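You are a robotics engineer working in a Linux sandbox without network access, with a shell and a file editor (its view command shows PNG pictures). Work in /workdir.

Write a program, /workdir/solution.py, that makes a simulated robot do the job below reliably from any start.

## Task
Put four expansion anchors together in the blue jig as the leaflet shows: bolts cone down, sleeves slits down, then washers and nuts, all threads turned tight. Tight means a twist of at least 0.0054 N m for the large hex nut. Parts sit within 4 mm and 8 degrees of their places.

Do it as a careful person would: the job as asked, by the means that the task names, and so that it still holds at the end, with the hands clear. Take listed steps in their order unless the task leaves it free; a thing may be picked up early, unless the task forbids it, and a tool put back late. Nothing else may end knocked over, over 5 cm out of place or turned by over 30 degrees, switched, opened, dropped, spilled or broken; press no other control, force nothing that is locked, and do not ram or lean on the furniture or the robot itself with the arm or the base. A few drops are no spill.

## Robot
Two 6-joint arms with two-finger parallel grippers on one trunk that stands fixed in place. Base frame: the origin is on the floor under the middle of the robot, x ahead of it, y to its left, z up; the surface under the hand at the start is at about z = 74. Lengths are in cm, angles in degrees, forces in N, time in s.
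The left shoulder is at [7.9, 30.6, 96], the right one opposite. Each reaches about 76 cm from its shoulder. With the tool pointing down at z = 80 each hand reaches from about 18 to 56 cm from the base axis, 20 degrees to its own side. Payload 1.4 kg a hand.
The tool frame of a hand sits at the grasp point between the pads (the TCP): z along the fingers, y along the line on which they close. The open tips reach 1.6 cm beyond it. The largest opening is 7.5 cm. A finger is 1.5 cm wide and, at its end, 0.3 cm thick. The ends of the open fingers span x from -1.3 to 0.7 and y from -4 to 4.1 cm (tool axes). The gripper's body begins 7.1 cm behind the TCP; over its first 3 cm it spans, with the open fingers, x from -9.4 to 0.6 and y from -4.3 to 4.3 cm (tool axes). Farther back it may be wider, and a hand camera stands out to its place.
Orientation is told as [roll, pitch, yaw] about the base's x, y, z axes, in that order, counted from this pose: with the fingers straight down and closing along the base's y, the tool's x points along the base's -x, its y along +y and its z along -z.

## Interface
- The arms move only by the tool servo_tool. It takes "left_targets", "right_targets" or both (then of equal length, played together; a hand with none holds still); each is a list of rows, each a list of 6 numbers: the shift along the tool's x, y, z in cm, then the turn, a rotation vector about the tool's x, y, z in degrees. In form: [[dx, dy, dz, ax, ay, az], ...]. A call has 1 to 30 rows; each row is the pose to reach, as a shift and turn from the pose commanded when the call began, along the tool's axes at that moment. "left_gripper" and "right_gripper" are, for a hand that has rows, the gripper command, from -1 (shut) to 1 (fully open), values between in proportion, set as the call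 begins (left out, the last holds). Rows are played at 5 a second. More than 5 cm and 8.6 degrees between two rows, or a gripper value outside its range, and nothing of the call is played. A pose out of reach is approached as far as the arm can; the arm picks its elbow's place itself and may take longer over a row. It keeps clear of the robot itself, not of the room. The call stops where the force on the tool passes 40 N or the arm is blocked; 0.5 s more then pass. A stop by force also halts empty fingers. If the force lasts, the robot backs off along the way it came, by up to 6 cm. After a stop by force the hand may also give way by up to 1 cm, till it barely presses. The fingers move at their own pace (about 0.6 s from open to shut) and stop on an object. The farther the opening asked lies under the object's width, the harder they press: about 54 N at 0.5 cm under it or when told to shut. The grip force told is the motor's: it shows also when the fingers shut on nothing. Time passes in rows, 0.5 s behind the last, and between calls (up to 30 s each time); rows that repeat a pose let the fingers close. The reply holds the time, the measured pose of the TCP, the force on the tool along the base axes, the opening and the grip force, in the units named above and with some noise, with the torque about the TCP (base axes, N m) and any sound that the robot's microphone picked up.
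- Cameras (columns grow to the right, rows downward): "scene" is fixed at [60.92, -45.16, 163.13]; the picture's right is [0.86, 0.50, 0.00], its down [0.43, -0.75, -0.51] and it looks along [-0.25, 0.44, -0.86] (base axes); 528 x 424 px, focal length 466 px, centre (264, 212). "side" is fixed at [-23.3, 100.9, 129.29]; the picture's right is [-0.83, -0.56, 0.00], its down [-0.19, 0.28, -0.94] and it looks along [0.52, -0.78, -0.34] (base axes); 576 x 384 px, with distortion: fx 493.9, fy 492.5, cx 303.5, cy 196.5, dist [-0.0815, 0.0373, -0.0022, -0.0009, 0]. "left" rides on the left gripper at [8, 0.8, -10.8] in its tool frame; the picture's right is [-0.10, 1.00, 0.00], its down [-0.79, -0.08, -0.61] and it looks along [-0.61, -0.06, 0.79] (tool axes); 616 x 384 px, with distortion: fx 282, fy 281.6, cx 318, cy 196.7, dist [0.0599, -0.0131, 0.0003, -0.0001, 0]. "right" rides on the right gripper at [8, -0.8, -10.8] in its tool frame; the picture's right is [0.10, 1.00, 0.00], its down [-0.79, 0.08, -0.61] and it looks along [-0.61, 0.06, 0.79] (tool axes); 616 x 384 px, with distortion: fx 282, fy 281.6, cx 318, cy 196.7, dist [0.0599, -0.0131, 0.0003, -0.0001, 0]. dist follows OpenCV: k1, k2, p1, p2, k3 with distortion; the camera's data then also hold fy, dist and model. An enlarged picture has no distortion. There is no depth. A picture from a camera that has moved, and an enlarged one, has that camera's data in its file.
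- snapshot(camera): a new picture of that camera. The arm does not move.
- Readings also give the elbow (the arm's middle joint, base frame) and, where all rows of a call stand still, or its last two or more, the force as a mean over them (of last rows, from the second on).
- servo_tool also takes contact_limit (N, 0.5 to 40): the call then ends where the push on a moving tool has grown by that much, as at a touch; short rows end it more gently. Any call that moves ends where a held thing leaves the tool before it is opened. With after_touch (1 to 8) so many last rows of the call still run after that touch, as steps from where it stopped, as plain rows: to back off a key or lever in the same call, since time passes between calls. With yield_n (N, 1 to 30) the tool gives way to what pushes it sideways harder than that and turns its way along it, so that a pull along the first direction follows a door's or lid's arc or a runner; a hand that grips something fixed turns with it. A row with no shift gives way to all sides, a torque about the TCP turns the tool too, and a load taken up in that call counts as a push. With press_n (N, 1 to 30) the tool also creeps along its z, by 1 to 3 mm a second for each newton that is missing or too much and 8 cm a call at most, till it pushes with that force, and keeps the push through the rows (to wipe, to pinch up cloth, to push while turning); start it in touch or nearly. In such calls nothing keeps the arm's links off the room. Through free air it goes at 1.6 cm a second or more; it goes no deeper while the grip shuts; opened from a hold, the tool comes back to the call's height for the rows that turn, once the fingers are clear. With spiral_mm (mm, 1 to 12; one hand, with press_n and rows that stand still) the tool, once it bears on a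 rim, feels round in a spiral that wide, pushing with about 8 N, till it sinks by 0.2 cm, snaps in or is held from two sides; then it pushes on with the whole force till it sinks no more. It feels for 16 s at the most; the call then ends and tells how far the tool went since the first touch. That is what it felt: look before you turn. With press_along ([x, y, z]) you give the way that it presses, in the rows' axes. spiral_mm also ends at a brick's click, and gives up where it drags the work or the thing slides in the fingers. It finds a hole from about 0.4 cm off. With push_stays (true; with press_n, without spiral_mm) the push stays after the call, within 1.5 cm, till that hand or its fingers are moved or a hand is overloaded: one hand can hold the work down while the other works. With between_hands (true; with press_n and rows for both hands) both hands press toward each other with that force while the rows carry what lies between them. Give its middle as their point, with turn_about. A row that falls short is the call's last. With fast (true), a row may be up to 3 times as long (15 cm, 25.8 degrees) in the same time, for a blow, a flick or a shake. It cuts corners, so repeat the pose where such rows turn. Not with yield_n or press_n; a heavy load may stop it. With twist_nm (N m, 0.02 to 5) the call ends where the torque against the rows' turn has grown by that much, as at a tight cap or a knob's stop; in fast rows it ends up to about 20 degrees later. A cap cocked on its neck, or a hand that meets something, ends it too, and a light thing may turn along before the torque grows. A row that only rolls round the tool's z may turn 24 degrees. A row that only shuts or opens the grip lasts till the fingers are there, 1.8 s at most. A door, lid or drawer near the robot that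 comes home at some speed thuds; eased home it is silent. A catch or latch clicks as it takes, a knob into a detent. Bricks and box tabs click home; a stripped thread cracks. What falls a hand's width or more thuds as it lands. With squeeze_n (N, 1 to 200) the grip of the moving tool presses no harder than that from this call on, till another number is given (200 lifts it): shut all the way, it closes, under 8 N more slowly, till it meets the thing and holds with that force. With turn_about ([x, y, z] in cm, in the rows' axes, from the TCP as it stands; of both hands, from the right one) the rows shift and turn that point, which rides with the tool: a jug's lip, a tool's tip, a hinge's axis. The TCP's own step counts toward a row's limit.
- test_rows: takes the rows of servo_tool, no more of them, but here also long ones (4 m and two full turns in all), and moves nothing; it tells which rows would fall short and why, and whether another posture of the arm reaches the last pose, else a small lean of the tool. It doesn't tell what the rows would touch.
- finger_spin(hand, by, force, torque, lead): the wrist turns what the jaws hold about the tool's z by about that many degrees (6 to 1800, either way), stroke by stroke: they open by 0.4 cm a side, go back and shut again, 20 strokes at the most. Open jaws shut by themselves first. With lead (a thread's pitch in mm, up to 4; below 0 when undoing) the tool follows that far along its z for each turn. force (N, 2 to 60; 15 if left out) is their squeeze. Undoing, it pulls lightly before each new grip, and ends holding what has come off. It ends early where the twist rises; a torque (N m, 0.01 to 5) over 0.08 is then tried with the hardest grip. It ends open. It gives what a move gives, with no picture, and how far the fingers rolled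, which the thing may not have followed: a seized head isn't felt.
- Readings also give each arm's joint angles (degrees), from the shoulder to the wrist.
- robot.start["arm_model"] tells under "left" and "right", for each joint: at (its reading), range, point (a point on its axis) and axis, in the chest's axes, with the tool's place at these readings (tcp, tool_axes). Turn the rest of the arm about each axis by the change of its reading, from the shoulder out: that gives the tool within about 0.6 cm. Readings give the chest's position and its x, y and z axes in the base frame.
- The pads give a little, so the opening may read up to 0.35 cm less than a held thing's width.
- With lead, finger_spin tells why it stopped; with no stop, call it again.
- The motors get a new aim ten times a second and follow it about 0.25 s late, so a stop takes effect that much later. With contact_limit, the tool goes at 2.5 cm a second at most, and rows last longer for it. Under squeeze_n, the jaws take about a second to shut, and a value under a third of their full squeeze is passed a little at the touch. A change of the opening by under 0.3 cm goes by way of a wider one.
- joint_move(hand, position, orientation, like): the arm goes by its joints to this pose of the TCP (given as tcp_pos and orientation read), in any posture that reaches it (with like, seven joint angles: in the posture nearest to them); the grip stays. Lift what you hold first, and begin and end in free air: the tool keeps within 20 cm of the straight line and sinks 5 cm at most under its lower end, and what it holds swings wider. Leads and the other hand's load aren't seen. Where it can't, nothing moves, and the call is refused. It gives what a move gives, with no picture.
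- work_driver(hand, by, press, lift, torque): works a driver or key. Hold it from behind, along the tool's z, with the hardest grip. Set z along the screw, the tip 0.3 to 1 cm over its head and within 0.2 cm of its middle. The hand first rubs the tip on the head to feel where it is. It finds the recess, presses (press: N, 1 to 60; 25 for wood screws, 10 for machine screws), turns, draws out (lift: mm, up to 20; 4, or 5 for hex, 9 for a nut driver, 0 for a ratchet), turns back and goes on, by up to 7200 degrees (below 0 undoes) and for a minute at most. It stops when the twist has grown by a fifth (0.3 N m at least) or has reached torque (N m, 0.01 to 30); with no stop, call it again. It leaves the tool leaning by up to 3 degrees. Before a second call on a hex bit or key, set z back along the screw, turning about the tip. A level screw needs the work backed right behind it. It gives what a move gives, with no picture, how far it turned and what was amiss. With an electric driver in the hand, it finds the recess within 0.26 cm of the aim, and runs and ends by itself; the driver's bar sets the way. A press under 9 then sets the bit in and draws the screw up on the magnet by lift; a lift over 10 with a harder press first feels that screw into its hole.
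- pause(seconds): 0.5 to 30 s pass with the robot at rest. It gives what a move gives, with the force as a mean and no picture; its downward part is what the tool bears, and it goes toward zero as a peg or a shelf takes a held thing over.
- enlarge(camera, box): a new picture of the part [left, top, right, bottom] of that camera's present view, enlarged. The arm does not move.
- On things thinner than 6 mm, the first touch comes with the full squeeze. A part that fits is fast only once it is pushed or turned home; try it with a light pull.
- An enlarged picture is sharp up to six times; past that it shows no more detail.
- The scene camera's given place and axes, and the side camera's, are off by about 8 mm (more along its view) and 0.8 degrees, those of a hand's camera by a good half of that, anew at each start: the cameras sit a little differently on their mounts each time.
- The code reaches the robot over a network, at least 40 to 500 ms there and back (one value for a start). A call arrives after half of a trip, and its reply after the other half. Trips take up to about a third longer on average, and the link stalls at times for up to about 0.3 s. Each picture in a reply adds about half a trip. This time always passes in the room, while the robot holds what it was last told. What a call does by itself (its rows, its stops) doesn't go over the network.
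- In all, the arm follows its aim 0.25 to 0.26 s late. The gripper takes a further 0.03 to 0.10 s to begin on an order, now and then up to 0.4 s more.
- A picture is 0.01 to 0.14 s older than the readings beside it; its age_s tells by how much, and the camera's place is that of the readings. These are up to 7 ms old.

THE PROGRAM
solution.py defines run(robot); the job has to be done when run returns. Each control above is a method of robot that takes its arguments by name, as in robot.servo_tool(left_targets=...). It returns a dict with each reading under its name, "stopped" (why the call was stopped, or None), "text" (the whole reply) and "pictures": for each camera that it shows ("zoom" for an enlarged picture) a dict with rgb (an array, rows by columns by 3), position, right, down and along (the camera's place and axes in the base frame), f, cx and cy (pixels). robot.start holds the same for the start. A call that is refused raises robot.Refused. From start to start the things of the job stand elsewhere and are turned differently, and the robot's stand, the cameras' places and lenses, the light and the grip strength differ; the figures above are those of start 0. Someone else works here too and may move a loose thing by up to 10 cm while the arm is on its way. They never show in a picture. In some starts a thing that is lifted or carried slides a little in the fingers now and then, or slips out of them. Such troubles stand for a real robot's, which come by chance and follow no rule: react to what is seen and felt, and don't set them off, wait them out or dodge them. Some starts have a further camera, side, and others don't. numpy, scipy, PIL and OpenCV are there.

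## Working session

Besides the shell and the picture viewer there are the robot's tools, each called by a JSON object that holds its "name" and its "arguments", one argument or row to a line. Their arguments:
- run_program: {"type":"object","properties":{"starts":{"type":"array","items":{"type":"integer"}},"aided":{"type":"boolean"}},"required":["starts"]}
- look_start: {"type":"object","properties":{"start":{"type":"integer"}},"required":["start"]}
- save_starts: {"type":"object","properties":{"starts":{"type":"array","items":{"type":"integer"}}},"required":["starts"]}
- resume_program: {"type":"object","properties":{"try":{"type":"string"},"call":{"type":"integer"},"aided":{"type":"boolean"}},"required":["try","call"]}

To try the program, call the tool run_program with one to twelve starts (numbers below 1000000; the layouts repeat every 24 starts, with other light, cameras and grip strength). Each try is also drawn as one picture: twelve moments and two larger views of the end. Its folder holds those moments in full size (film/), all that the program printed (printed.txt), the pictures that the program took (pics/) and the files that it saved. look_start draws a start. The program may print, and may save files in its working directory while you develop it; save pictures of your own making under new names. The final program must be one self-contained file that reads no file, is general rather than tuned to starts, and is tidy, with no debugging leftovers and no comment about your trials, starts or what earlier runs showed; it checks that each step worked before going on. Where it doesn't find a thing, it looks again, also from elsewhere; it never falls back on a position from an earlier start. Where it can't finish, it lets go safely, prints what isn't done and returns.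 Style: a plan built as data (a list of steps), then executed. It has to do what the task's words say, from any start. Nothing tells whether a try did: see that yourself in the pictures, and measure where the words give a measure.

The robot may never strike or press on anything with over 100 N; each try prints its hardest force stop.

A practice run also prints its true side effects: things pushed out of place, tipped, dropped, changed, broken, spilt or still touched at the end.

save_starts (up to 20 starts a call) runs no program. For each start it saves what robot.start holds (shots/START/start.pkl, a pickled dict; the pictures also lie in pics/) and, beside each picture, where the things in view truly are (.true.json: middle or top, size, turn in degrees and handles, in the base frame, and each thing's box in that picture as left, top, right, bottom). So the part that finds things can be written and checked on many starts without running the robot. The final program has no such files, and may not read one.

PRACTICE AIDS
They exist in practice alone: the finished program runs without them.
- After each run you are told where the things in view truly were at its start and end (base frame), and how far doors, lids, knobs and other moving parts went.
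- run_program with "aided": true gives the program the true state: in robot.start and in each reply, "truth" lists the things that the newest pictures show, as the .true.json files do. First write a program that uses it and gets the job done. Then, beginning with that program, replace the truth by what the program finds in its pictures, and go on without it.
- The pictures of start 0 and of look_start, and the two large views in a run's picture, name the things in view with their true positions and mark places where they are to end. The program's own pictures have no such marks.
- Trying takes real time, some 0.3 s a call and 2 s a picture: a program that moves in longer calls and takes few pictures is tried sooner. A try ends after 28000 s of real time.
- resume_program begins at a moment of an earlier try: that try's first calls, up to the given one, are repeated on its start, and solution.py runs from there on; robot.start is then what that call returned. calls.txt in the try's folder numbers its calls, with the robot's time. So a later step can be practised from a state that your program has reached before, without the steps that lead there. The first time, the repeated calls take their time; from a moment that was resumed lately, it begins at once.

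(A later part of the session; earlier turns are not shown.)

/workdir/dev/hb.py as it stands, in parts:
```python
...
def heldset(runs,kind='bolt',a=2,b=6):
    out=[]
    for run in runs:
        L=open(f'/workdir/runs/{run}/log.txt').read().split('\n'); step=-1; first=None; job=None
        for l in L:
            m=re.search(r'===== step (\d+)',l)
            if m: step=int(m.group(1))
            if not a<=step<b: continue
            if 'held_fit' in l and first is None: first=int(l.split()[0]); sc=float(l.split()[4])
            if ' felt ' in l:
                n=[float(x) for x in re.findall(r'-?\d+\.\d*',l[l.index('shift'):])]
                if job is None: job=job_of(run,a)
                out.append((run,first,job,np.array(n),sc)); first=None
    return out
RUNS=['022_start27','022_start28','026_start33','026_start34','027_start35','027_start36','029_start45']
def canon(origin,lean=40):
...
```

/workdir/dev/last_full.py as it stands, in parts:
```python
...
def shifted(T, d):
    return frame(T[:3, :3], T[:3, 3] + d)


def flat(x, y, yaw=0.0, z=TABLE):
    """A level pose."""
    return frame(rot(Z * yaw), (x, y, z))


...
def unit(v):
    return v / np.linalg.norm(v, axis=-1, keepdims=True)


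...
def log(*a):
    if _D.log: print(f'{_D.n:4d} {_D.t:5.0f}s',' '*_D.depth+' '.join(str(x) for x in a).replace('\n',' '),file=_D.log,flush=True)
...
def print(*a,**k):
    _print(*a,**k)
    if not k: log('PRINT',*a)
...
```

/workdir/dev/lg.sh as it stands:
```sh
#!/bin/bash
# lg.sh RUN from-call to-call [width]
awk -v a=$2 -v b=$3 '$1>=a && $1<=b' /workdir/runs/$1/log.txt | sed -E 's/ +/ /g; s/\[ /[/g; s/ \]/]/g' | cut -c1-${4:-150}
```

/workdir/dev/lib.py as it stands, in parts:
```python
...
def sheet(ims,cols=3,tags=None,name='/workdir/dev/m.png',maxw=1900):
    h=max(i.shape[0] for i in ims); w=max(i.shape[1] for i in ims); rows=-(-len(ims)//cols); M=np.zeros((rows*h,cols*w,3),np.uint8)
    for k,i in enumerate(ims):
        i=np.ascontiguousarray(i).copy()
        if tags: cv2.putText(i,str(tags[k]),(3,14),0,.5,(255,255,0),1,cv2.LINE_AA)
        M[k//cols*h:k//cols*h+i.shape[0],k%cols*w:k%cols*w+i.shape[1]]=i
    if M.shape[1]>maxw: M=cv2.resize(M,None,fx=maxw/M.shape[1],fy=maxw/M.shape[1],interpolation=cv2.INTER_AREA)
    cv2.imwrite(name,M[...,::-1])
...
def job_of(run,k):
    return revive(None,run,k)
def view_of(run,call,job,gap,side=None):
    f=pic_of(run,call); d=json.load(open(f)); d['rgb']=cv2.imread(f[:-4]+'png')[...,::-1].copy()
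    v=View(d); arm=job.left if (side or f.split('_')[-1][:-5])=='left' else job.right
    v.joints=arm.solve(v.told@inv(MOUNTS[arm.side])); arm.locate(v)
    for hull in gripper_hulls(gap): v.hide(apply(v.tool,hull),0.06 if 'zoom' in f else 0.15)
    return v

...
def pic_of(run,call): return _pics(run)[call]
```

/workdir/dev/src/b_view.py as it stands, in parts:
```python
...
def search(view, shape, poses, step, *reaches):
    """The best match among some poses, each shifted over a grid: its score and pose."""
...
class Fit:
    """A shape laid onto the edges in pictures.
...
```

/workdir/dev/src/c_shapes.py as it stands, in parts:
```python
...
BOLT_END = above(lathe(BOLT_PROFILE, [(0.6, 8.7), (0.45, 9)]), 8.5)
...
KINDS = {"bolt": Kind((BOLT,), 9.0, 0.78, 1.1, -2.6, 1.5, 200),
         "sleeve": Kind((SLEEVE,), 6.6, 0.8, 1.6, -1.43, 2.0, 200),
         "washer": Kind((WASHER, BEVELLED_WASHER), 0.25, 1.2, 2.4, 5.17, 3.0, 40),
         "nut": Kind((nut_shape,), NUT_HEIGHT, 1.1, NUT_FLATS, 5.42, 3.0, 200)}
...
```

View /workdir/runs/030_start64/film.png

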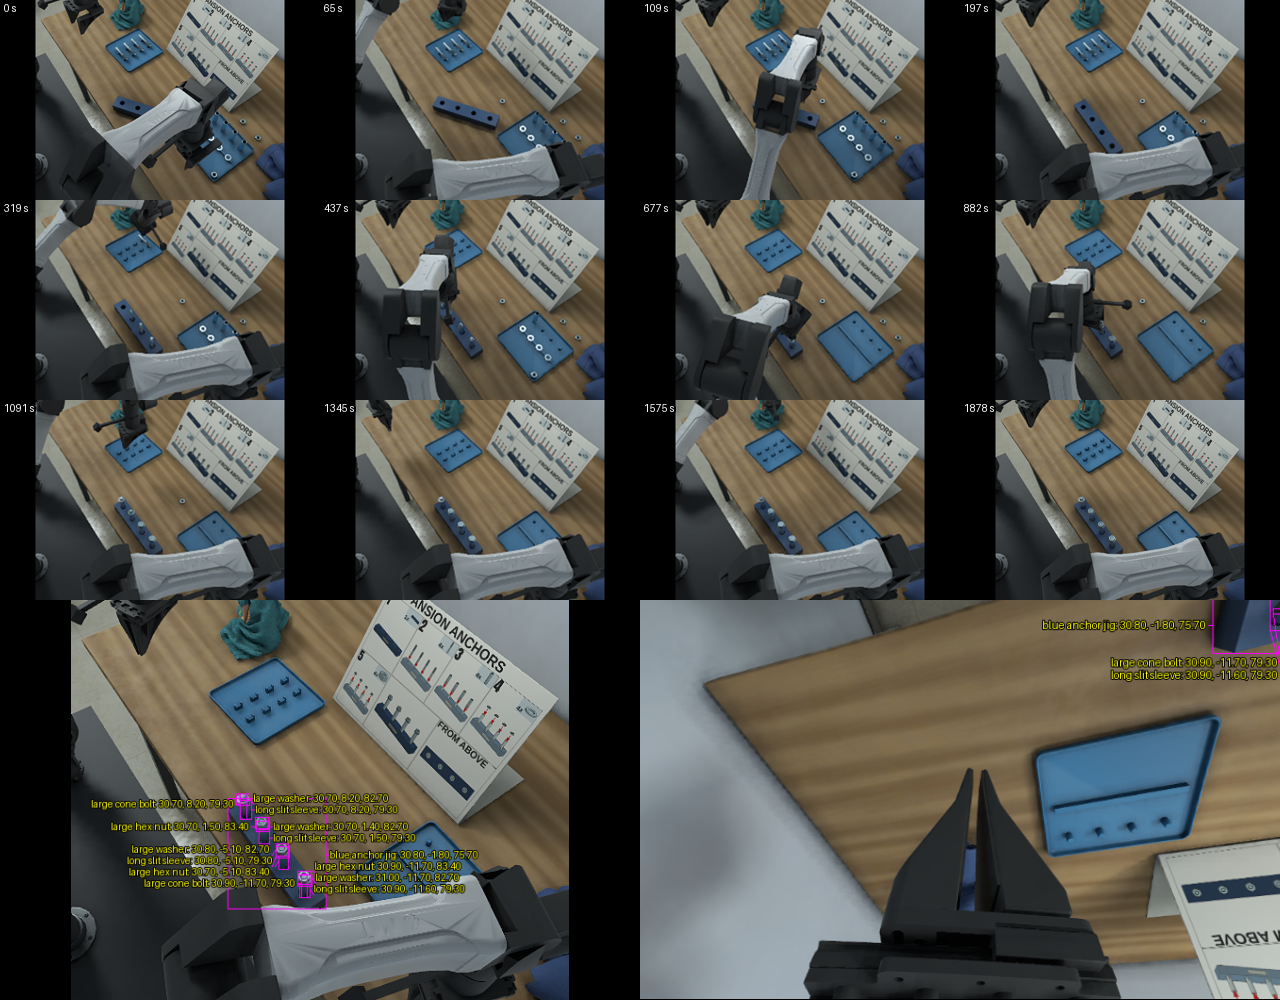

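```bash
cd /workdir; bash dev/lg.sh 030_start64 517 600 200 | grep -v "line<descend"
```

```text
 517 986s fit#184 find_nut<read_nut 0.85 n138 at [29.7 -5.66 83.01] yaw 18 tilt 0.5 s0.43
 517 986s fit#185 find_nut<read_nut 0.86 n138 at [29.72 -5.66 82.98] yaw 18 tilt 0.4 s0.43
 517 986s fit#186 find_nut<read_nut 0.86 n138 at [29.74 -5.66 82.95] yaw 18 tilt 0.4 s0.43
 517 986s tip_depth -> 0.08
 517 986s fit#187 presence<washer_under 0.68 n31 at [29.94 -5.66 82.59] yaw 0 tilt 0.0 s0.29
 517 986s fit#188 presence<washer_under 0.67 n39 at [29.93 -5.66 82.6] yaw 0 tilt 0.0 s0.25
 517 986s ===== step 18 ('fit', 'nut', 2) real 1506 cpu 137
 517 986s pick nut@[65.01 -22.58 74.42] 2
 517 986s choose -> grasp(right [64.1 -22.51 75.73]h-4l32 gap 3.5 cost 2.0)
 517 986s fly right [64.1 -22.51 80.53]h-4l32 3.50
 519 992s fit#189 best_fit<examine 0.88 n138 at [65.18 -23.2 73.91] yaw 26 tilt 0.1 s0.43
 519 992s choose -> grasp(right [64.07 -23.12 75.72]h-4l32 gap 3.5 cost 2.0)
 522 995s fit#190 best_fit<examine 0.93 n138 at [65.16 -23.14 73.92] yaw 26 tilt 0.1 s0.47
 526 1000s grip 0.0 -> 1.79 at [64.12 -23.05 75.7] lag [0.15 0.04 0.08]
 527 1002s . line<take_up 4 to [64.06 -23.05 78.73] off [-0.21 -0.05 -0.68] 0.8deg F [1.2 0.3 0.] g1.79 
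 527 1002s put right 2
 527 1002s fly right [30.68 1.14 88.55]h150l32 None
 530 1010s fit#191 refit<see 0.93 n72 at [29.59 -1.99 77.49] yaw 91 tilt 0.3 s0.32
 531 1010s fit#192 held_fit<feel 0.96 n97 at [29.92 1.7 86.5] yaw 180 tilt 0.4 s0.46
 531 1010s felt True shift [0.01 0. -0.02] turn [0.05 -0.2 -0.18] at [-0. 0. 2.06]
 532 1010s fit#193 bolt_end<aim 0.85 n54 at [29.2 1.15 74.8] yaw 91 tilt 0.0 s0.35
 533 1012s . line<aim 2 to [30.14 0.6 88.55] off [0.03 -0.02 -0.33] 0.3deg F [0.7 -0.4 -0.4] g1.79 
 534 1012s fit#194 bolt_end<aim 0.83 n53 at [29.21 1.14 74.8] yaw 91 tilt 0.0 s0.34
 534 1012s aim -> ([30.15 0.6 85.55]h149l32, [29.59 -1.99 77.4]h-89l-0)
 538 1017s . line<lower 4 to [30.15 0.6 84.75] off [-0. 0.22 0.98] 1.2deg F [1. -0.1 6.1] g1.79 
 538 1017s lower -> -0.18
 539 1021s . start_thread<put 16 to [28.26 0.6 84.75] off [1.01 0.78 1.03] 3.7deg F [0.8 -0.2 2.6] g1.79 
 540 1023s . line<start_thread 9 to [28.26 0.6 87.25] off [-0.02 -0.23 -0.65] 0.4deg F [0. -0.3 -0.7] g1.79 
 541 1023s search 0.09 [29.11 0.94 82.57]
 541 1023s search 0.12 [29.11 0.94 83.62]
 542 1025s . line<lower 6 to [28.26 0.6 85.35] off [0.32 0.38 0.47] 1.9deg F [-0.2 0.2 2.9] g1.79 
 542 1025s lower -> -0.27
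 542 1025s start_thread -> True
 542 1025s release right
 543 1027s [servo_tool] heard: thud
 543 1027s grip 3.3 -> 3.29 at [28.5 0.84 85.65] lag [-0.08 -0.03 -0.18]
 544 1028s . line<release 5 to [28.5 0.84 89.23] off [-0.17 -0.23 -0.53] 0.4deg F [0.9 -1. -0.7] g3.29 
 544 1028s ===== step 19 ('tighten', 2) real 1592 cpu 141
 544 1028s tighten 2
 544 1028s fly right [29.64 1.08 88.02]h113l-0 3.80
 546 1033s fit#195 refit<see 0.94 n68 at [29.88 -2.23 77.54] yaw 91 tilt 0.3 s0.31
 547 1033s fit#196 find_nut<read_nut 0.33 n132 at [30.22 0.45 83.36] yaw -3 tilt 0.1 s0.24
 547 1033s fit#197 find_nut<read_nut 0.36 n132 at [30.1 0.66 82.94] yaw -1 tilt 0.1 s0.24
 547 1033s fit#198 find_nut<read_nut 0.36 n132 at [29.96 0.99 82.34] yaw -1 tilt 0.3 s0.24
 547 1033s PRINT tighten 2: the nut does not show on its anchor
 548 1035s grip 4.8 -> 4.79 at [29.75 1.02 88.04] lag [0. 0. 0.]
 549 1036s . line<recover 2 to [29.75 1.02 88.04] off [0.02 0.07 0.] 0.4deg F [0.3 -0.4 0.2] g4.79 
 549 1036s fly right [29.24 0.28 92.15]h52l-0 0.40
 552 1040s fit#199 refit<see 0.87 n93 at [30.07 -2.24 77.35] yaw 90 tilt 0.3 s0.34
 553 1040s fit#200 find_nut<shows 0.42 n138 at [29.75 0.38 83.57] yaw 18 tilt 0.1 s0.30
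 553 1040s fit#201 find_nut<shows 0.40 n138 at [29.84 0.5 83.18] yaw 19 tilt 0.3 s0.30
 553 1040s fit#202 find_nut<shows 0.38 n138 at [30.07 0.75 82.48] yaw 17 tilt 0.3 s0.30
 553 1040s shows -> False
 553 1040s fly right [28.64 5.48 91.9]h57l8 0.40
 556 1043s fit#203 refit<see 1.00 n64 at [30.06 -2.06 77.36] yaw 90 tilt 0.3 s0.27
 557 1043s fit#204 find_nut<shows 0.36 n132 at [29.52 7.26 83.18] yaw 2 tilt 0.2 s0.27
 557 1043s fit#205 find_nut<shows 0.41 n132 at [29.66 7.52 82.8] yaw 2 tilt 0.2 s0.27
 557 1043s fit#206 find_nut<shows 0.36 n132 at [29.83 7.81 82.32] yaw 2 tilt 0.1 s0.27
 557 1043s shows -> False
 557 1043s hunt nut [29.85 1.07 77.4] (0, 70)
 557 1043s fly right [28.56 -0.61 88.33]h52l-0 0.40
 559 1046s scan
 559 1046s scan
 559 1046s fly right [30.98 -0.72 88.33]h122l-0 0.40
 561 1052s scan
 561 1052s scan
 561 1052s fly right [41.8 -1.54 87.9]h38l8 0.40
 563 1057s scan
 563 1057s scan
 563 1057s fly right [26.95 -24.53 88.33]h15l-0 0.40
 565 1063s scan
 565 1063s scan
 565 1063s fly right [42.91 -24.32 88.33]h9l-0 0.40
 567 1068s scan
 567 1068s scan
 567 1068s fly right [53.27 -2.86 86.23]h30l24 0.40
 569 1073s scan
 569 1073s scan
 569 1073s fly right [54.05 -24.66 87.2]h6l16 0.40
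 571 1078s scan
 571 1078s scan
 571 1078s fly right [28. -39. 98.]h-20l-0
 572 1084s fly left [26.92 26.36 88.33]h-10l-0 0.40
 574 1086s scan
 574 1086s scan
 574 1086s fly left [42.9 26.22 88.33]h-6l-0 0.40
 576 1091s scan
 576 1091s scan
 576 1091s fly left [54.03 26.44 87.2]h-4l16 0.40
 578 1095s scan
 578 1095s scan
 578 1095s fly left [27.44 49.57 88.33]h42l-0 0.40
 580 1101s scan
 580 1101s scan
 580 1101s fly left [43.14 50. 88.33]h28l-0 0.40
 582 1106s scan
 582 1106s scan
 582 1106s fly left [54.42 48.83 87.2]h21l16 0.40
 584 1110s scan
 584 1110s scan 0.34[63.09 61.76 74.95]
 585 1110s fit#207 best_fit<examine 0.36 n138 at [63.17 61.64 74.96] yaw 176 tilt 89.8 s0.18
 585 1110s fit#208 best_fit<examine 0.44 n138 at [63.05 61.58 75.12] yaw 159 tilt 79.0 s0.19
 585 1110s fly left [28. 39. 98.]h20l-0
 586 1117s fly right [29.43 0.45 92.15]h52l-0 0.40
 589 1122s fit#209 refit<see 0.82 n92 at [29.98 -2.16 77.33] yaw 90 tilt 0.3 s0.34
 590 1122s fit#210 find_nut<shows 0.38 n138 at [29.63 0.47 83.47] yaw 37 tilt 0.1 s0.30
 590 1122s fit#211 find_nut<shows 0.36 n138 at [29.68 0.57 83.23] yaw 37 tilt 0.1 s0.30
 590 1122s fit#212 find_nut<shows 0.33 n138 at [29.82 0.8 82.65] yaw 33 tilt 0.2 s0.30
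 590 1122s shows -> False
 590 1122s fly right [28.52 5.55 91.9]h58l8 0.40
 593 1125s fit#213 refit<see 1.00 n61 at [30.07 -2.05 77.36] yaw 91 tilt 0.3 s0.27
 594 1125s fit#214 find_nut<shows 0.43 n138 at [29.51 7.2 83.33] yaw 17 tilt 0.3 s0.27
 594 1125s fit#215 find_nut<shows 0.43 n138 at [29.61 7.44 82.91] yaw 17 tilt 0.1 s0.27
 594 1125s fit#216 find_nut<shows 0.42 n138 at [29.79 7.84 82.35] yaw 18 tilt 0.2 s0.27
 594 1125s shows -> False
 594 1125s tighten 2
 594 1125s pick nut@[51.66 -1.99 74.5] 2
 594 1125s choose -> grasp(right [51.25 -2.43 75.87]h48l20 gap 3.5 cost 0.7)
 594 1125s fly right [51.25 -2.43 80.67]h48l20 3.50
 596 1130s fit#217 best_fit<examine 0.88 n138 at [51.78 -2.08 74.1] yaw 18 tilt 0.1 s0.50
 596 1130s choose -> grasp(right [51.38 -2.52 75.97]h48l20 gap 3.5 cost 0.5)
 599 1134s fit#218 best_fit<examine 0.91 n138 at [51.7 -2.08 74.13] yaw 18 tilt 0.1 s0.50
```

```bash
cd /workdir; cat > dev/pc.py <<'E'
import sys
exec(open('/workdir/dev/lib.py').read())
run=sys.argv[1]; cs=[int(a) for a in sys.argv[2:]]
sheet([cv2.imread(pic_of(run,c)[:-4]+'png')[...,::-1] for c in cs],2 if len(cs)==4 else min(3,len(cs)),cs)
E
python3 dev/pc.py 030_start64 531 534 541 546 547 552 556 559 561; grep -h -A1 " search " runs/0[23]*/log.txt | grep " search " | awk '{printf "%s%s", $4, (NR%2?" ":"; ")}'
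```

```text
0.09 0.25; 0.1 0.24; 0.09 0.23; 0.09 0.21; 0.09 0.28; 0.09 0.33; 0.1 0.29; 0.13 0.29; 0.08 0.23; 0.09 0.23; 0.09 0.19; 0.08 0.25; 0.09 0.26; 0.17 0.25; 0.1 0.27; 0.08 0.2; 0.09 0.22; 0.12 0.25; 0.1 0.26; 0.09 0.21; 0.1 0.21; 0.11 0.2; 0.09 0.23; 0.1 0.19; 0.1 0.28; 0.11 0.27; 0.09 0.26; 0.09 0.27; 0.09 0.23; 0.09 0.25; 0.09 0.33; 0.12 0.25; 0.08 0.23; 0.07 0.27; 0.1 0.24; 0.09 0.23; 0.08 0.26; 0.1 0.28; 0.09 0.28; 0.08 0.27; 0.09 0.12; 0.09 0.29; 
```

View /workdir/dev/m.png

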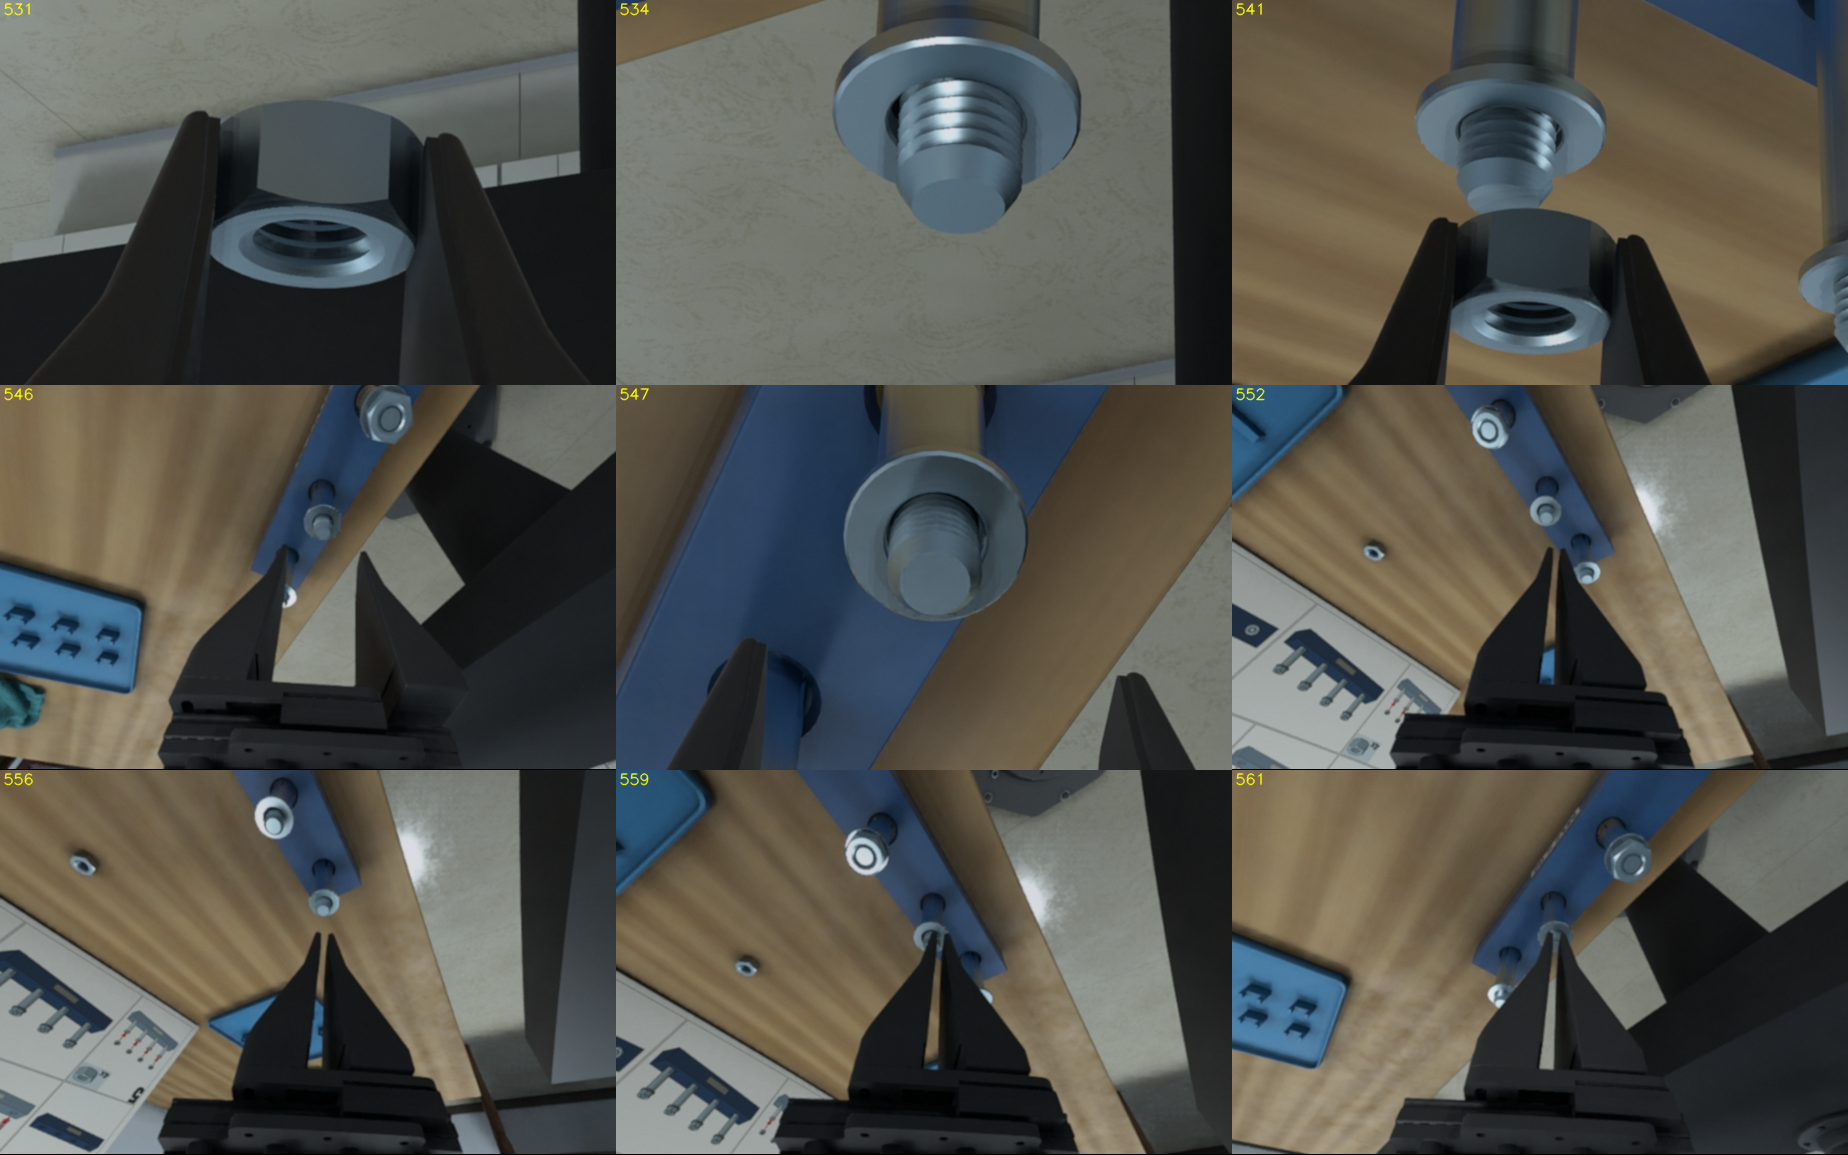

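```bash
cd /workdir; for r in runs/02[2-9]* runs/03*; do [ -f $r/log.txt ] && awk -v r=${r##*start} '/aim ->/{a=$0} /lower ->/{if(!f){l=$NF};f=1} /aim ->/{f=0} /start_thread<put/{o=$0; sub(/.*off/,"",o)} / search /{s=s" "$4; c=$1} /start_thread ->/{match(a,/h-?[0-9]+l-?[0-9]+/); print r,c,substr(a,RSTART,RLENGTH),"lower",l,"|",o,"|",s; s=""}' $r/log.txt; done | sed -E 's/ +/ /g'
```

```text
27 385 h59l32 lower -0.11 | [ 0.24 -0.42 0.84] 1.8deg F [-1.1 -1. 4.5] g1.80 | 0.09 0.28
27 462 h134l32 lower -0.08 | [ 0.44 -0.07 0.85] 1.4deg F [-1.9 -2.6 7.4] g1.80 | 0.09 0.33
27 529 h-15l20 lower 0.02 | [-0.13 -0.05 0.68] 0.4deg F [-2. 1.9 3. ] g1.80 | 0.1 0.29
27 593 h-15l21 lower -0.08 | [-0.17 0.01 0.74] 0.4deg F [-0.6 0.5 4.9] g1.81 | 0.13 0.29
28 439 h150l0 lower 0.02 | [ 0.09 -0.09 0.69] 0.8deg F [-0.4 -1.5 5.6] g1.80 | 0.08 0.23
28 523 h150l0 lower 0.04 | [ 0.02 -0. 0.67] 1.0deg F [1.6 0.1 4.9] g1.80 | 0.09 0.23
28 587 h150l-0 lower -0.14 | [ 0.24 -0.17 0.76] 0.6deg F [0.7 0.8 5.3] g1.81 | 0.09 0.19
28 653 h-45l11 lower -0.14 | [-0.18 0.1 0.88] 0.6deg F [-1.4 0.7 6.9] g1.80 | 0.08 0.25
5 303 h150l0 lower -0.02 | [-0.01 0.04 0.69] 0.8deg F [ 1. -0.4 5.6] g1.92 | 0.09 0.26
6 346 h75l0 lower -0.09 | [ 0. -0.16 0.83] 0.4deg F [-0.7 -1.1 5.8] g1.83 | 0.17 0.25
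8 458 h90l-0 lower 0.14 | [-0.03 -0.09 0.57] 0.5deg F [ 0.1 -0.4 4.9] g1.82 | 0.1 0.27
33 395 h150l0 lower 0.10 | [ 0.1 -0.12 0.6 ] 0.7deg F [-0.6 0.1 5.6] g1.83 | 0.08 0.2
33 479 h150l0 lower 0.04 | [ 0.2 -0.11 0.62] 0.6deg F [0. 0.5 5.6] g1.80 | 0.09 0.22
33 546 h-30l1 lower -0.00 | [-0.11 -0.09 0.83] 0.4deg F [-1.1 0.8 6.5] g1.82 | 0.12 0.25
33 612 h-30l0 lower -0.08 | [-0.09 -0.03 0.85] 0.5deg F [-1.1 0.5 8.7] g1.83 | 0.1 0.26
34 426 h150l0 lower 0.05 | [-0.04 -0.09 0.64] 0.7deg F [-0.6 -1.6 6.5] g1.83 | 0.09 0.21
34 510 h150l1 lower 0.02 | [ 0.1 -0.06 0.72] 0.4deg F [ 0.6 -0.1 4.3] g1.82 | 0.1 0.21
34 576 h150l0 lower -0.08 | [ 0.17 -0.18 0.77] 0.5deg F [-0.2 -0.6 5.6] g1.84 | 0.11 0.2
35 428 h60l1 lower 0.07 | [-0.11 -0.06 0.62] 0.6deg F [-0.2 -0.6 7.4] g1.82 | 0.09 0.23
35 494 h75l1 lower -0.03 | [-0.02 -0.07 0.75] 0.5deg F [-0.4 -0.9 2.6] g1.80 | 0.1 0.19
35 561 h-30l0 lower 0.14 | [-0.2 -0.02 0.6 ] 0.3deg F [0.2 0.2 4.3] g1.80 | 0.1 0.28
35 628 h-15l1 lower 0.15 | [-0.09 -0.05 0.62] 0.4deg F [ 0. -0.5 6.5] g1.79 | 0.11 0.27
36 364 h60l-0 lower 0.11 | [-0.12 -0.05 0.68] 0.6deg F [-0.9 -1.1 6.9] g1.84 | 0.09 0.26
36 432 h30l0 lower -0.08 | [0.17 0.09 0.84] 0.4deg F [-0.2 -0.8 4.1] g1.79 | 0.09 0.27
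36 500 h-31l0 lower -0.05 | [0.03 0.06 0.8 ] 0.6deg F [-0.8 1.2 3.4] g1.80 | 0.09 0.23
36 566 h-15l0 lower -0.04 | [ 0.02 -0.02 0.82] 0.9deg F [-1.9 0.2 6.6] g1.85 | 0.09 0.25
45 392 h135l20 lower 0.03 | [-0.01 -0.14 0.73] 0.8deg F [-1.1 -0.8 8.4] g1.82 | 0.09 0.33
45 476 h150l0 lower 0.02 | [0.13 0.06 0.64] 0.8deg F [ 0.3 -1.1 4.4] g1.81 | 0.12 0.25
45 545 h-30l0 lower -0.05 | [-0. -0.01 0.87] 0.4deg F [-0.4 -0.3 5.8] g1.79 | 0.08 0.23
45 611 h-30l11 lower -0.12 | [-0.07 0.01 0.9 ] 1.1deg F [-1.1 0.3 6.4] g1.82 | 0.07 0.27
37 457 h60l0 lower 0.12 | [-0.08 -0.03 0.66] 0.5deg F [ 0.1 -0.9 6.1] g1.79 | 0.1 0.24
37 524 h-30l0 lower -0.12 | [0. 0.13 0.91] 0.5deg F [ 0.2 -0.6 3.9] g1.81 | 0.09 0.23
37 590 h-30l0 lower -0.08 | [-0.12 0.07 0.94] 0.4deg F [-1.2 0.1 6.4] g1.83 | 0.08 0.26
37 659 h135l21 lower -0.06 | [ 0.09 -0.35 0.82] 0.5deg F [-0.6 -1.1 5.6] g1.80 | 0.1 0.28
64 403 h134l21 lower 0.07 | [ 0.13 -0.04 0.64] 0.9deg F [-0.3 -1.3 5.1] g1.76 | 0.09 0.28
64 472 h150l32 lower -0.10 | [ 0.37 -0.09 0.83] 1.4deg F [-1.1 -2.4 6.6] g1.83 | 0.08 0.27
64 541 h149l32 lower -0.18 | [1.01 0.78 1.03] 3.7deg F [ 0.8 -0.2 2.6] g1.79 | 0.09 0.12
64 617 h149l21 lower -0.08 | [ 0.18 -0.12 0.84] 1.4deg F [-0.2 -1.4 5.5] g1.82 | 0.09 0.29
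```

```bash
cd /workdir; cat > dev/t54.py <<'E'
exec(open('/workdir/dev/lib.py').read())
import re
RUNS=['022_start27','022_start28','026_start33','026_start34','027_start35','027_start36','029_start45','030_start37','030_start64']
rows=[]
def vec(s): return np.array([float(x) for x in re.findall(r'-?\d+\.\d*',s)])
for run in RUNS:
    L=open(f'/workdir/runs/{run}/log.txt').read().split('\n'); step=-1; job=job_of(run,6); pend=None
    for l in L:
        m=re.search(r'===== step (\d+)',l)
        if m: step=int(m.group(1))
        if step<6 or step>21: continue
        if ' put ' in l and '<' not in l: side=l.split()[3]
        if 'refit<see' in l: jz=vec(l[l.index(' at '):])[2]
        if 'bolt_end<aim' in l: c=int(l.split()[0]); at=vec(l[l.index(' at '):])[:3]
        if 'aim ->' in l: pend=(c,at,jz,int(re.search(r'h-?\d+l(-?\d+)',l).group(1))); low=None
        if 'lower ->' in l and low is None: low=float(l.split()[-1])
        if pend and re.search(r'(slide_on|start_thread) ->',l):
            c,at,jz,lean=pend; pend=None; kind='sleeve' if step<10 else 'washer' if step<14 else 'nut'
            v=view_of(run,c,job,KINDS[kind].width-.1,side); T=flat(*at[:2],0,at[2]); top=at+9*Z
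            sight=unit(top-v.eye); ang=math.degrees(math.acos(-sight[2]))
            f0=Fit(v,BOLT_END,T,[.1,.1,0,.3,.3,.03]); f=max((Fit(v,BOLT_END,shifted(f0.pose,sight*d),[.1,.1,0,.5,.5,.5]) for d in(-.3,0,.3)),key=lambda f:f.score)
            d=f.place-f0.place
            rows.append((run,c,kind,lean,ang,jz-77.4,at[2]-74.8,d,f0.score,f.score,f.count,low,l.split()[-1]))
pickle.dump(rows,open('/workdir/dev/ends2.pkl','wb'))
for k in('sleeve','washer','nut'):
    for r in rows:
        if r[2]==k: print(r[0][-2:],r[1],k,'lean',r[3],f'ang {r[4]:.0f} jigz {r[5]:+.2f} used {r[6]:+.2f} d',r[7],f'{r[8]:.2f}->{r[9]:.2f} n{r[10]} low {r[11]:+.2f}',r[12] if r[12]!='True' else '')
E
python3 dev/t54.py
```

```text
27 191 sleeve lean 21 ang 35 jigz -0.14 used -0.19 d [ 0.04  0.05 -0.09] 0.97->0.95 n58 low +0.88 
27 214 sleeve lean 20 ang 35 jigz -0.19 used -0.19 d [ 0.04  0.08 -0.13] 0.98->0.97 n58 low +1.01 
27 237 sleeve lean 20 ang 35 jigz -0.13 used -0.13 d [ 0.03  0.07 -0.11] 0.95->0.95 n57 low +0.79 
27 266 sleeve lean 31 ang 43 jigz +0.09 used +0.10 d [-0.08  0.19 -0.23] 0.95->0.93 n55 low +0.77 
28 224 sleeve lean 21 ang 38 jigz +0.07 used -0.05 d [-0.08  0.1  -0.16] 0.86->0.88 n56 low +0.94 
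28 247 sleeve lean 21 ang 37 jigz -0.12 used -0.12 d [-0.11  0.09 -0.19] 0.89->0.88 n57 low +0.98 
28 270 sleeve lean 21 ang 36 jigz -0.12 used -0.12 d [-0.06  0.05 -0.11] 0.88->0.91 n57 low +0.95 
28 293 sleeve lean 21 ang 36 jigz -0.05 used -0.06 d [-0.03  0.05 -0.08] 0.93->0.93 n56 low +0.91 
33 199 sleeve lean 21 ang 37 jigz +0.05 used +0.00 d [-0.16  0.13 -0.28] 0.91->0.93 n56 low +1.04 
33 222 sleeve lean 21 ang 36 jigz -0.06 used +0.00 d [-0.09  0.08 -0.16] 0.89->0.89 n56 low +1.02 
33 245 sleeve lean 21 ang 36 jigz -0.04 used +0.00 d [-0.08  0.06 -0.14] 0.84->0.88 n56 low +1.04 
33 268 sleeve lean 21 ang 36 jigz +0.02 used +0.00 d [-0.06  0.05 -0.1 ] 0.88->0.89 n56 low +1.08 
34 193 sleeve lean 21 ang 35 jigz -0.15 used +0.00 d [ 0.07  0.16 -0.26] 0.93->0.95 n58 low +0.94 
34 216 sleeve lean 20 ang 36 jigz -0.10 used +0.00 d [-0.06  0.05 -0.12] 0.95->0.91 n57 low +1.16 
34 239 sleeve lean 21 ang 36 jigz +0.00 used +0.00 d [-0.04  0.03 -0.07] 0.91->0.95 n57 low +0.93 
34 262 sleeve lean 31 ang 42 jigz -0.01 used +0.00 d [-0.02  0.03 -0.04] 0.93->0.93 n56 low -0.11 False
34 297 sleeve lean 31 ang 44 jigz +0.11 used +0.00 d [-0.03  0.04 -0.05] 0.93->0.89 n55 low +1.05 
35 233 sleeve lean 21 ang 37 jigz -0.16 used +0.00 d [ 0.12  0.14 -0.25] 0.91->0.95 n57 low +1.03 
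35 258 sleeve lean 19 ang 38 jigz -0.12 used +0.00 d [ 0.06  0.12 -0.18] 0.73->0.77 n56 low +1.14 
35 281 sleeve lean 21 ang 37 jigz -0.08 used +0.00 d [ 0.06  0.12 -0.17] 0.95->0.96 n57 low +1.06 
35 304 sleeve lean 30 ang 44 jigz +0.15 used +0.00 d [-0.   -0.01  0.01] 0.93->0.95 n55 low +1.12 
36 174 sleeve lean 21 ang 37 jigz -0.13 used +0.00 d [ 0.06  0.12 -0.19] 0.96->0.96 n57 low +1.00 
36 197 sleeve lean 20 ang 36 jigz -0.11 used +0.00 d [ 0.04  0.08 -0.12] 0.93->0.95 n57 low +1.08 
36 220 sleeve lean 20 ang 36 jigz -0.09 used +0.00 d [ 0.03  0.05 -0.08] 0.98->0.95 n57 low +1.10 
36 243 sleeve lean 31 ang 44 jigz +0.08 used +0.00 d [ 0.01  0.05 -0.06] 0.91->0.89 n56 low +1.09 
45 203 sleeve lean 20 ang 34 jigz -0.19 used +0.00 d [ 0.06  0.13 -0.23] 0.95->0.98 n58 low +1.04 
45 226 sleeve lean 20 ang 33 jigz -0.17 used +0.00 d [ 0.08  0.17 -0.29] 0.98->0.98 n56 low +0.88 
45 249 sleeve lean 20 ang 34 jigz -0.15 used +0.00 d [ 0.09  0.17 -0.3 ] 0.95->0.96 n56 low +1.08 
45 272 sleeve lean 20 ang 34 jigz -0.11 used +0.00 d [ 0.08  0.16 -0.28] 0.96->0.96 n55 low +0.98 
37 257 sleeve lean 21 ang 35 jigz -0.11 used +0.00 d [ 0.09  0.1  -0.2 ] 0.93->0.95 n57 low +1.09 
37 280 sleeve lean 20 ang 35 jigz -0.12 used +0.00 d [ 0.08  0.15 -0.25] 0.95->0.93 n57 low +1.05 
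37 303 sleeve lean 21 ang 34 jigz -0.05 used +0.00 d [ 0.04  0.06 -0.11] 0.96->0.95 n55 low +1.02 
37 326 sleeve lean 21 ang 35 jigz -0.03 used +0.00 d [ 0.06  0.1  -0.17] 0.93->0.93 n57 low +0.89 
64 195 sleeve lean 21 ang 36 jigz -0.17 used +0.00 d [ 0.11  0.21 -0.35] 0.93->0.96 n57 low +0.94 
64 218 sleeve lean 19 ang 35 jigz -0.14 used +0.00 d [ 0.07  0.16 -0.25] 0.93->0.95 n58 low +1.09 
64 241 sleeve lean 21 ang 35 jigz -0.09 used +0.00 d [ 0.04  0.07 -0.12] 0.95->0.95 n57 low +0.58 False
64 250 sleeve lean 21 ang 36 jigz -0.09 used +0.00 d [ 0.05  0.1  -0.15] 0.93->0.93 n57 low +0.88 
64 273 sleeve lean 21 ang 36 jigz +0.01 used +0.00 d [ 0.02  0.03 -0.05] 0.93->0.91 n57 low -0.14 False
64 282 sleeve lean 21 ang 36 jigz -0.04 used +0.00 d [ 0.02  0.03 -0.05] 0.93->0.91 n56 low +0.78 
27 289 washer lean 0 ang 27 jigz -0.20 used -0.21 d [ 0.    0.09 -0.18] 0.92->0.92 n60 low +0.60 
27 311 washer lean 0 ang 27 jigz -0.01 used -0.01 d [-0.04  0.07 -0.17] 0.90->0.88 n60 low +0.68 
27 333 washer lean 0 ang 27 jigz -0.15 used -0.14 d [ 0.06 -0.04 -0.15] 0.90->0.93 n59 low +0.65 
27 355 washer lean -1 ang 27 jigz -0.13 used -0.08 d [-0.05  0.02 -0.11] 0.90->0.93 n59 low +0.68 
28 316 washer lean 0 ang 27 jigz -0.19 used -0.23 d [ 0.02  0.05 -0.1 ] 0.92->0.90 n59 low +0.71 
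28 338 washer lean 0 ang 28 jigz -0.24 used -0.22 d [ 0.01  0.03 -0.06] 0.92->0.92 n59 low +0.65 
28 360 washer lean 0 ang 29 jigz -0.15 used -0.15 d [ 0.01  0.05 -0.09] 0.84->0.84 n58 low -0.09 False
28 369 washer lean 0 ang 26 jigz -0.15 used -0.16 d [ 0.01  0.08 -0.17] 0.87->0.90 n61 low -0.09 False
28 378 washer lean 0 ang 26 jigz -0.16 used -0.17 d [ 0.01  0.05 -0.11] 0.90->0.92 n60 low -0.13 False
28 387 washer lean 0 ang 27 jigz -0.16 used -0.17 d [ 0.01  0.03 -0.07] 0.92->0.92 n59 low +0.64 
28 409 washer lean 0 ang 29 jigz -0.21 used -0.17 d [ 0.08 -0.03  0.17] 0.84->0.86 n58 low +0.66 
33 291 washer lean 0 ang 26 jigz -0.14 used +0.00 d [ 0.07  0.15 -0.32] 0.83->0.90 n60 low +0.70 
33 313 washer lean 0 ang 28 jigz -0.17 used +0.00 d [ 0.06  0.12 -0.26] 0.90->0.86 n59 low +0.76 
33 335 washer lean 0 ang 28 jigz -0.18 used +0.00 d [ 0.05  0.1  -0.21] 0.92->0.90 n59 low +0.06 False
33 344 washer lean 0 ang 27 jigz -0.18 used +0.00 d [ 0.07  0.13 -0.3 ] 0.88->0.92 n60 low +0.67 
33 366 washer lean -1 ang 27 jigz -0.08 used +0.00 d [-0.01  0.11 -0.23] 0.90->0.92 n59 low +0.59 
34 320 washer lean 0 ang 25 jigz -0.17 used +0.00 d [ 0.05  0.14 -0.3 ] 0.80->0.90 n60 low +0.65 
34 342 washer lean 0 ang 27 jigz -0.20 used +0.00 d [ 0.04  0.12 -0.26] 0.88->0.93 n60 low +0.04 False
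34 351 washer lean 0 ang 26 jigz -0.25 used +0.00 d [ 0.06  0.14 -0.28] 0.88->0.90 n60 low +0.75 
34 373 washer lean 0 ang 27 jigz -0.13 used +0.00 d [ 0.01  0.09 -0.19] 0.88->0.88 n59 low +0.78 
34 396 washer lean 12 ang 39 jigz -0.02 used +0.00 d [ 0.06 -0.15 -0.2 ] 0.91->0.93 n56 low +0.71 
35 331 washer lean 0 ang 29 jigz -0.23 used +0.00 d [ 0.08 -0.06 -0.19] 0.81->0.93 n58 low +0.58 
35 353 washer lean 0 ang 29 jigz -0.01 used +0.00 d [ 0.02 -0.02  0.05] 0.91->0.91 n58 low +0.65 
35 375 washer lean 0 ang 29 jigz -0.03 used +0.00 d [-0.06  0.02 -0.12] 0.91->0.95 n57 low +0.73 
35 397 washer lean 0 ang 29 jigz -0.01 used +0.00 d [-0.11  0.01 -0.21] 0.91->0.88 n58 low +0.75 
36 266 washer lean 0 ang 27 jigz -0.13 used +0.00 d [ 0.01  0.12 -0.23] 0.90->0.92 n59 low +0.76 
36 288 washer lean 0 ang 27 jigz +0.01 used +0.00 d [-0.05  0.13 -0.28] 0.95->0.97 n59 low +0.79 
36 310 washer lean 0 ang 28 jigz +0.01 used +0.00 d [ 0.03 -0.03  0.08] 0.95->0.95 n58 low +0.65 
36 333 washer lean 13 ang 40 jigz -0.01 used +0.00 d [ 0.02 -0.09 -0.12] 0.95->0.96 n56 low +0.70 
45 295 washer lean 0 ang 25 jigz -0.20 used +0.00 d [ 0.01  0.12 -0.27] 0.88->0.92 n60 low +0.69 
45 317 washer lean 0 ang 25 jigz -0.18 used +0.00 d [ 0.02  0.14 -0.3 ] 0.85->0.93 n60 low +0.50 
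45 339 washer lean 0 ang 26 jigz -0.08 used +0.00 d [ 0.01 -0.    0.03] 0.92->0.93 n61 low +0.74 
45 361 washer lean 0 ang 24 jigz -0.10 used +0.00 d [-0.05  0.02 -0.13] 0.90->0.93 n60 low +0.70 
37 349 washer lean 0 ang 26 jigz -0.13 used +0.00 d [ 0.03  0.14 -0.28] 0.89->0.97 n62 low +0.56 
37 371 washer lean -1 ang 26 jigz -0.07 used +0.00 d [-0.    0.09 -0.21] 0.89->0.92 n62 low +0.60 
37 393 washer lean 0 ang 26 jigz +0.02 used +0.00 d [ 0.02 -0.01  0.04] 0.92->0.90 n62 low +0.71 
37 415 washer lean -1 ang 25 jigz +0.02 used +0.00 d [ 0.06 -0.03  0.13] 0.89->0.90 n62 low +0.73 
64 305 washer lean 0 ang 26 jigz -0.17 used +0.00 d [ 0.14 -0.13 -0.41] 0.89->0.85 n62 low +0.64 
64 327 washer lean 0 ang 28 jigz +0.07 used +0.00 d [ 0.02 -0.02  0.06] 0.93->0.95 n59 low +0.78 
64 349 washer lean -1 ang 28 jigz -0.01 used +0.00 d [-0.06  0.02 -0.12] 0.90->0.93 n59 low +0.66 
64 371 washer lean 0 ang 28 jigz +0.02 used +0.00 d [ 0.03 -0.    0.05] 0.93->0.97 n58 low +0.63 
27 378 nut lean 32 ang 51 jigz -0.17 used -0.17 d [ 0.02  0.04 -0.04] 0.98->0.96 n54 low -0.11 
27 455 nut lean 32 ang 53 jigz -0.11 used -0.11 d [ 0.04 -0.03  0.04] 0.94->0.96 n54 low -0.08 
27 522 nut lean 20 ang 42 jigz +0.02 used +0.00 d [ 0.09 -0.04 -0.12] 0.98->0.96 n55 low +0.02 
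27 586 nut lean 21 ang 44 jigz -0.05 used -0.09 d [ 0.02 -0.01 -0.02] 0.93->0.93 n55 low -0.08 
28 432 nut lean 0 ang 28 jigz +0.08 used -0.07 d [ 0.   -0.    0.01] 0.86->0.86 n58 low +0.02 
28 516 nut lean 0 ang 28 jigz +0.03 used -0.01 d [ 0.03 -0.01  0.05] 0.90->0.90 n59 low +0.04 
28 580 nut lean 0 ang 27 jigz -0.12 used -0.10 d [ 0.03 -0.01  0.07] 0.92->0.92 n59 low -0.14 
28 646 nut lean 11 ang 36 jigz +0.04 used -0.02 d [ 0.03 -0.03 -0.06] 0.93->0.93 n57 low -0.14 
33 388 nut lean 0 ang 27 jigz +0.07 used +0.00 d [-0.12  0.05 -0.28] 0.92->0.93 n60 low +0.10 
33 472 nut lean 0 ang 28 jigz +0.03 used +0.00 d [ 0. -0.  0.] 0.86->0.86 n59 low +0.04 
33 539 nut lean 1 ang 26 jigz -0.04 used +0.00 d [ 0.12 -0.08 -0.32] 0.93->0.97 n61 low -0.00 
33 605 nut lean 0 ang 26 jigz +0.01 used +0.00 d [ 0.09 -0.06 -0.24] 0.97->0.95 n61 low -0.08 
34 419 nut lean 0 ang 28 jigz +0.02 used +0.00 d [-0.03  0.01 -0.06] 0.95->0.98 n59 low +0.05 
34 503 nut lean 1 ang 26 jigz +0.02 used +0.00 d [ 0.02 -0.01  0.04] 0.89->0.89 n61 low +0.02 
34 569 nut lean 0 ang 27 jigz -0.04 used +0.00 d [ 0.05 -0.03  0.13] 0.92->0.92 n60 low -0.08 
35 421 nut lean 1 ang 28 jigz -0.16 used +0.00 d [ 0.08  0.17 -0.39] 0.93->0.97 n60 low +0.07 
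35 487 nut lean 1 ang 29 jigz -0.13 used +0.00 d [ 0.02  0.11 -0.23] 0.93->0.93 n58 low -0.03 
35 554 nut lean 0 ang 29 jigz -0.15 used +0.00 d [ 0.09 -0.07 -0.23] 0.86->0.90 n58 low +0.14 
35 621 nut lean 1 ang 27 jigz -0.15 used +0.00 d [ 0.02 -0.01 -0.04] 0.93->0.92 n59 low +0.15 
36 357 nut lean 0 ang 26 jigz -0.06 used +0.00 d [ 0.  0. -0.] 0.87->0.89 n62 low +0.11 
36 425 nut lean 0 ang 28 jigz -0.06 used +0.00 d [-0.07  0.04 -0.02] 0.58->0.68 n59 low -0.08 
36 493 nut lean 0 ang 30 jigz -0.01 used +0.00 d [ 0.08 -0.05 -0.18] 0.91->0.95 n57 low -0.05 
36 559 nut lean 0 ang 29 jigz -0.02 used +0.00 d [ 0.1  -0.03 -0.21] 0.97->0.95 n58 low -0.04 
45 385 nut lean 20 ang 43 jigz +0.05 used +0.00 d [-0.13  0.1  -0.19] 0.96->0.96 n55 low +0.03 
45 469 nut lean 0 ang 25 jigz +0.05 used +0.00 d [ 0.03 -0.01  0.06] 0.94->0.92 n62 low +0.02 
45 538 nut lean 0 ang 26 jigz -0.02 used +0.00 d [ 0.07 -0.05 -0.2 ] 0.92->0.92 n61 low -0.05 
45 604 nut lean 11 ang 36 jigz +0.01 used +0.00 d [ 0.01 -0.01 -0.02] 0.91->0.93 n57 low -0.12 
37 450 nut lean 0 ang 25 jigz -0.05 used +0.00 d [ 0.06  0.13 -0.28] 0.88->0.90 n60 low +0.12 
37 517 nut lean 0 ang 28 jigz -0.17 used +0.00 d [ 0.1  -0.06 -0.25] 0.92->0.90 n59 low -0.12 
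37 583 nut lean 0 ang 28 jigz +0.04 used +0.00 d [ 0.09 -0.06 -0.22] 0.90->0.92 n59 low -0.08 
37 652 nut lean 21 ang 44 jigz +0.04 used +0.00 d [-0.06  0.06 -0.09] 0.84->0.85 n55 low -0.06 
64 396 nut lean 21 ang 44 jigz +0.00 used +0.00 d [-0.2   0.15 -0.29] 0.64->0.84 n55 low +0.07 
64 465 nut lean 32 ang 55 jigz +0.03 used +0.00 d [-0.08  0.04 -0.06] 0.89->0.89 n53 low -0.10 
64 534 nut lean 32 ang 55 jigz +0.09 used +0.00 d [-0.  0. -0.] 0.79->0.79 n53 low -0.18 
64 610 nut lean 21 ang 45 jigz -0.01 used +0.00 d [-0.02  0.01 -0.02] 0.91->0.89 n55 low -0.08 
```

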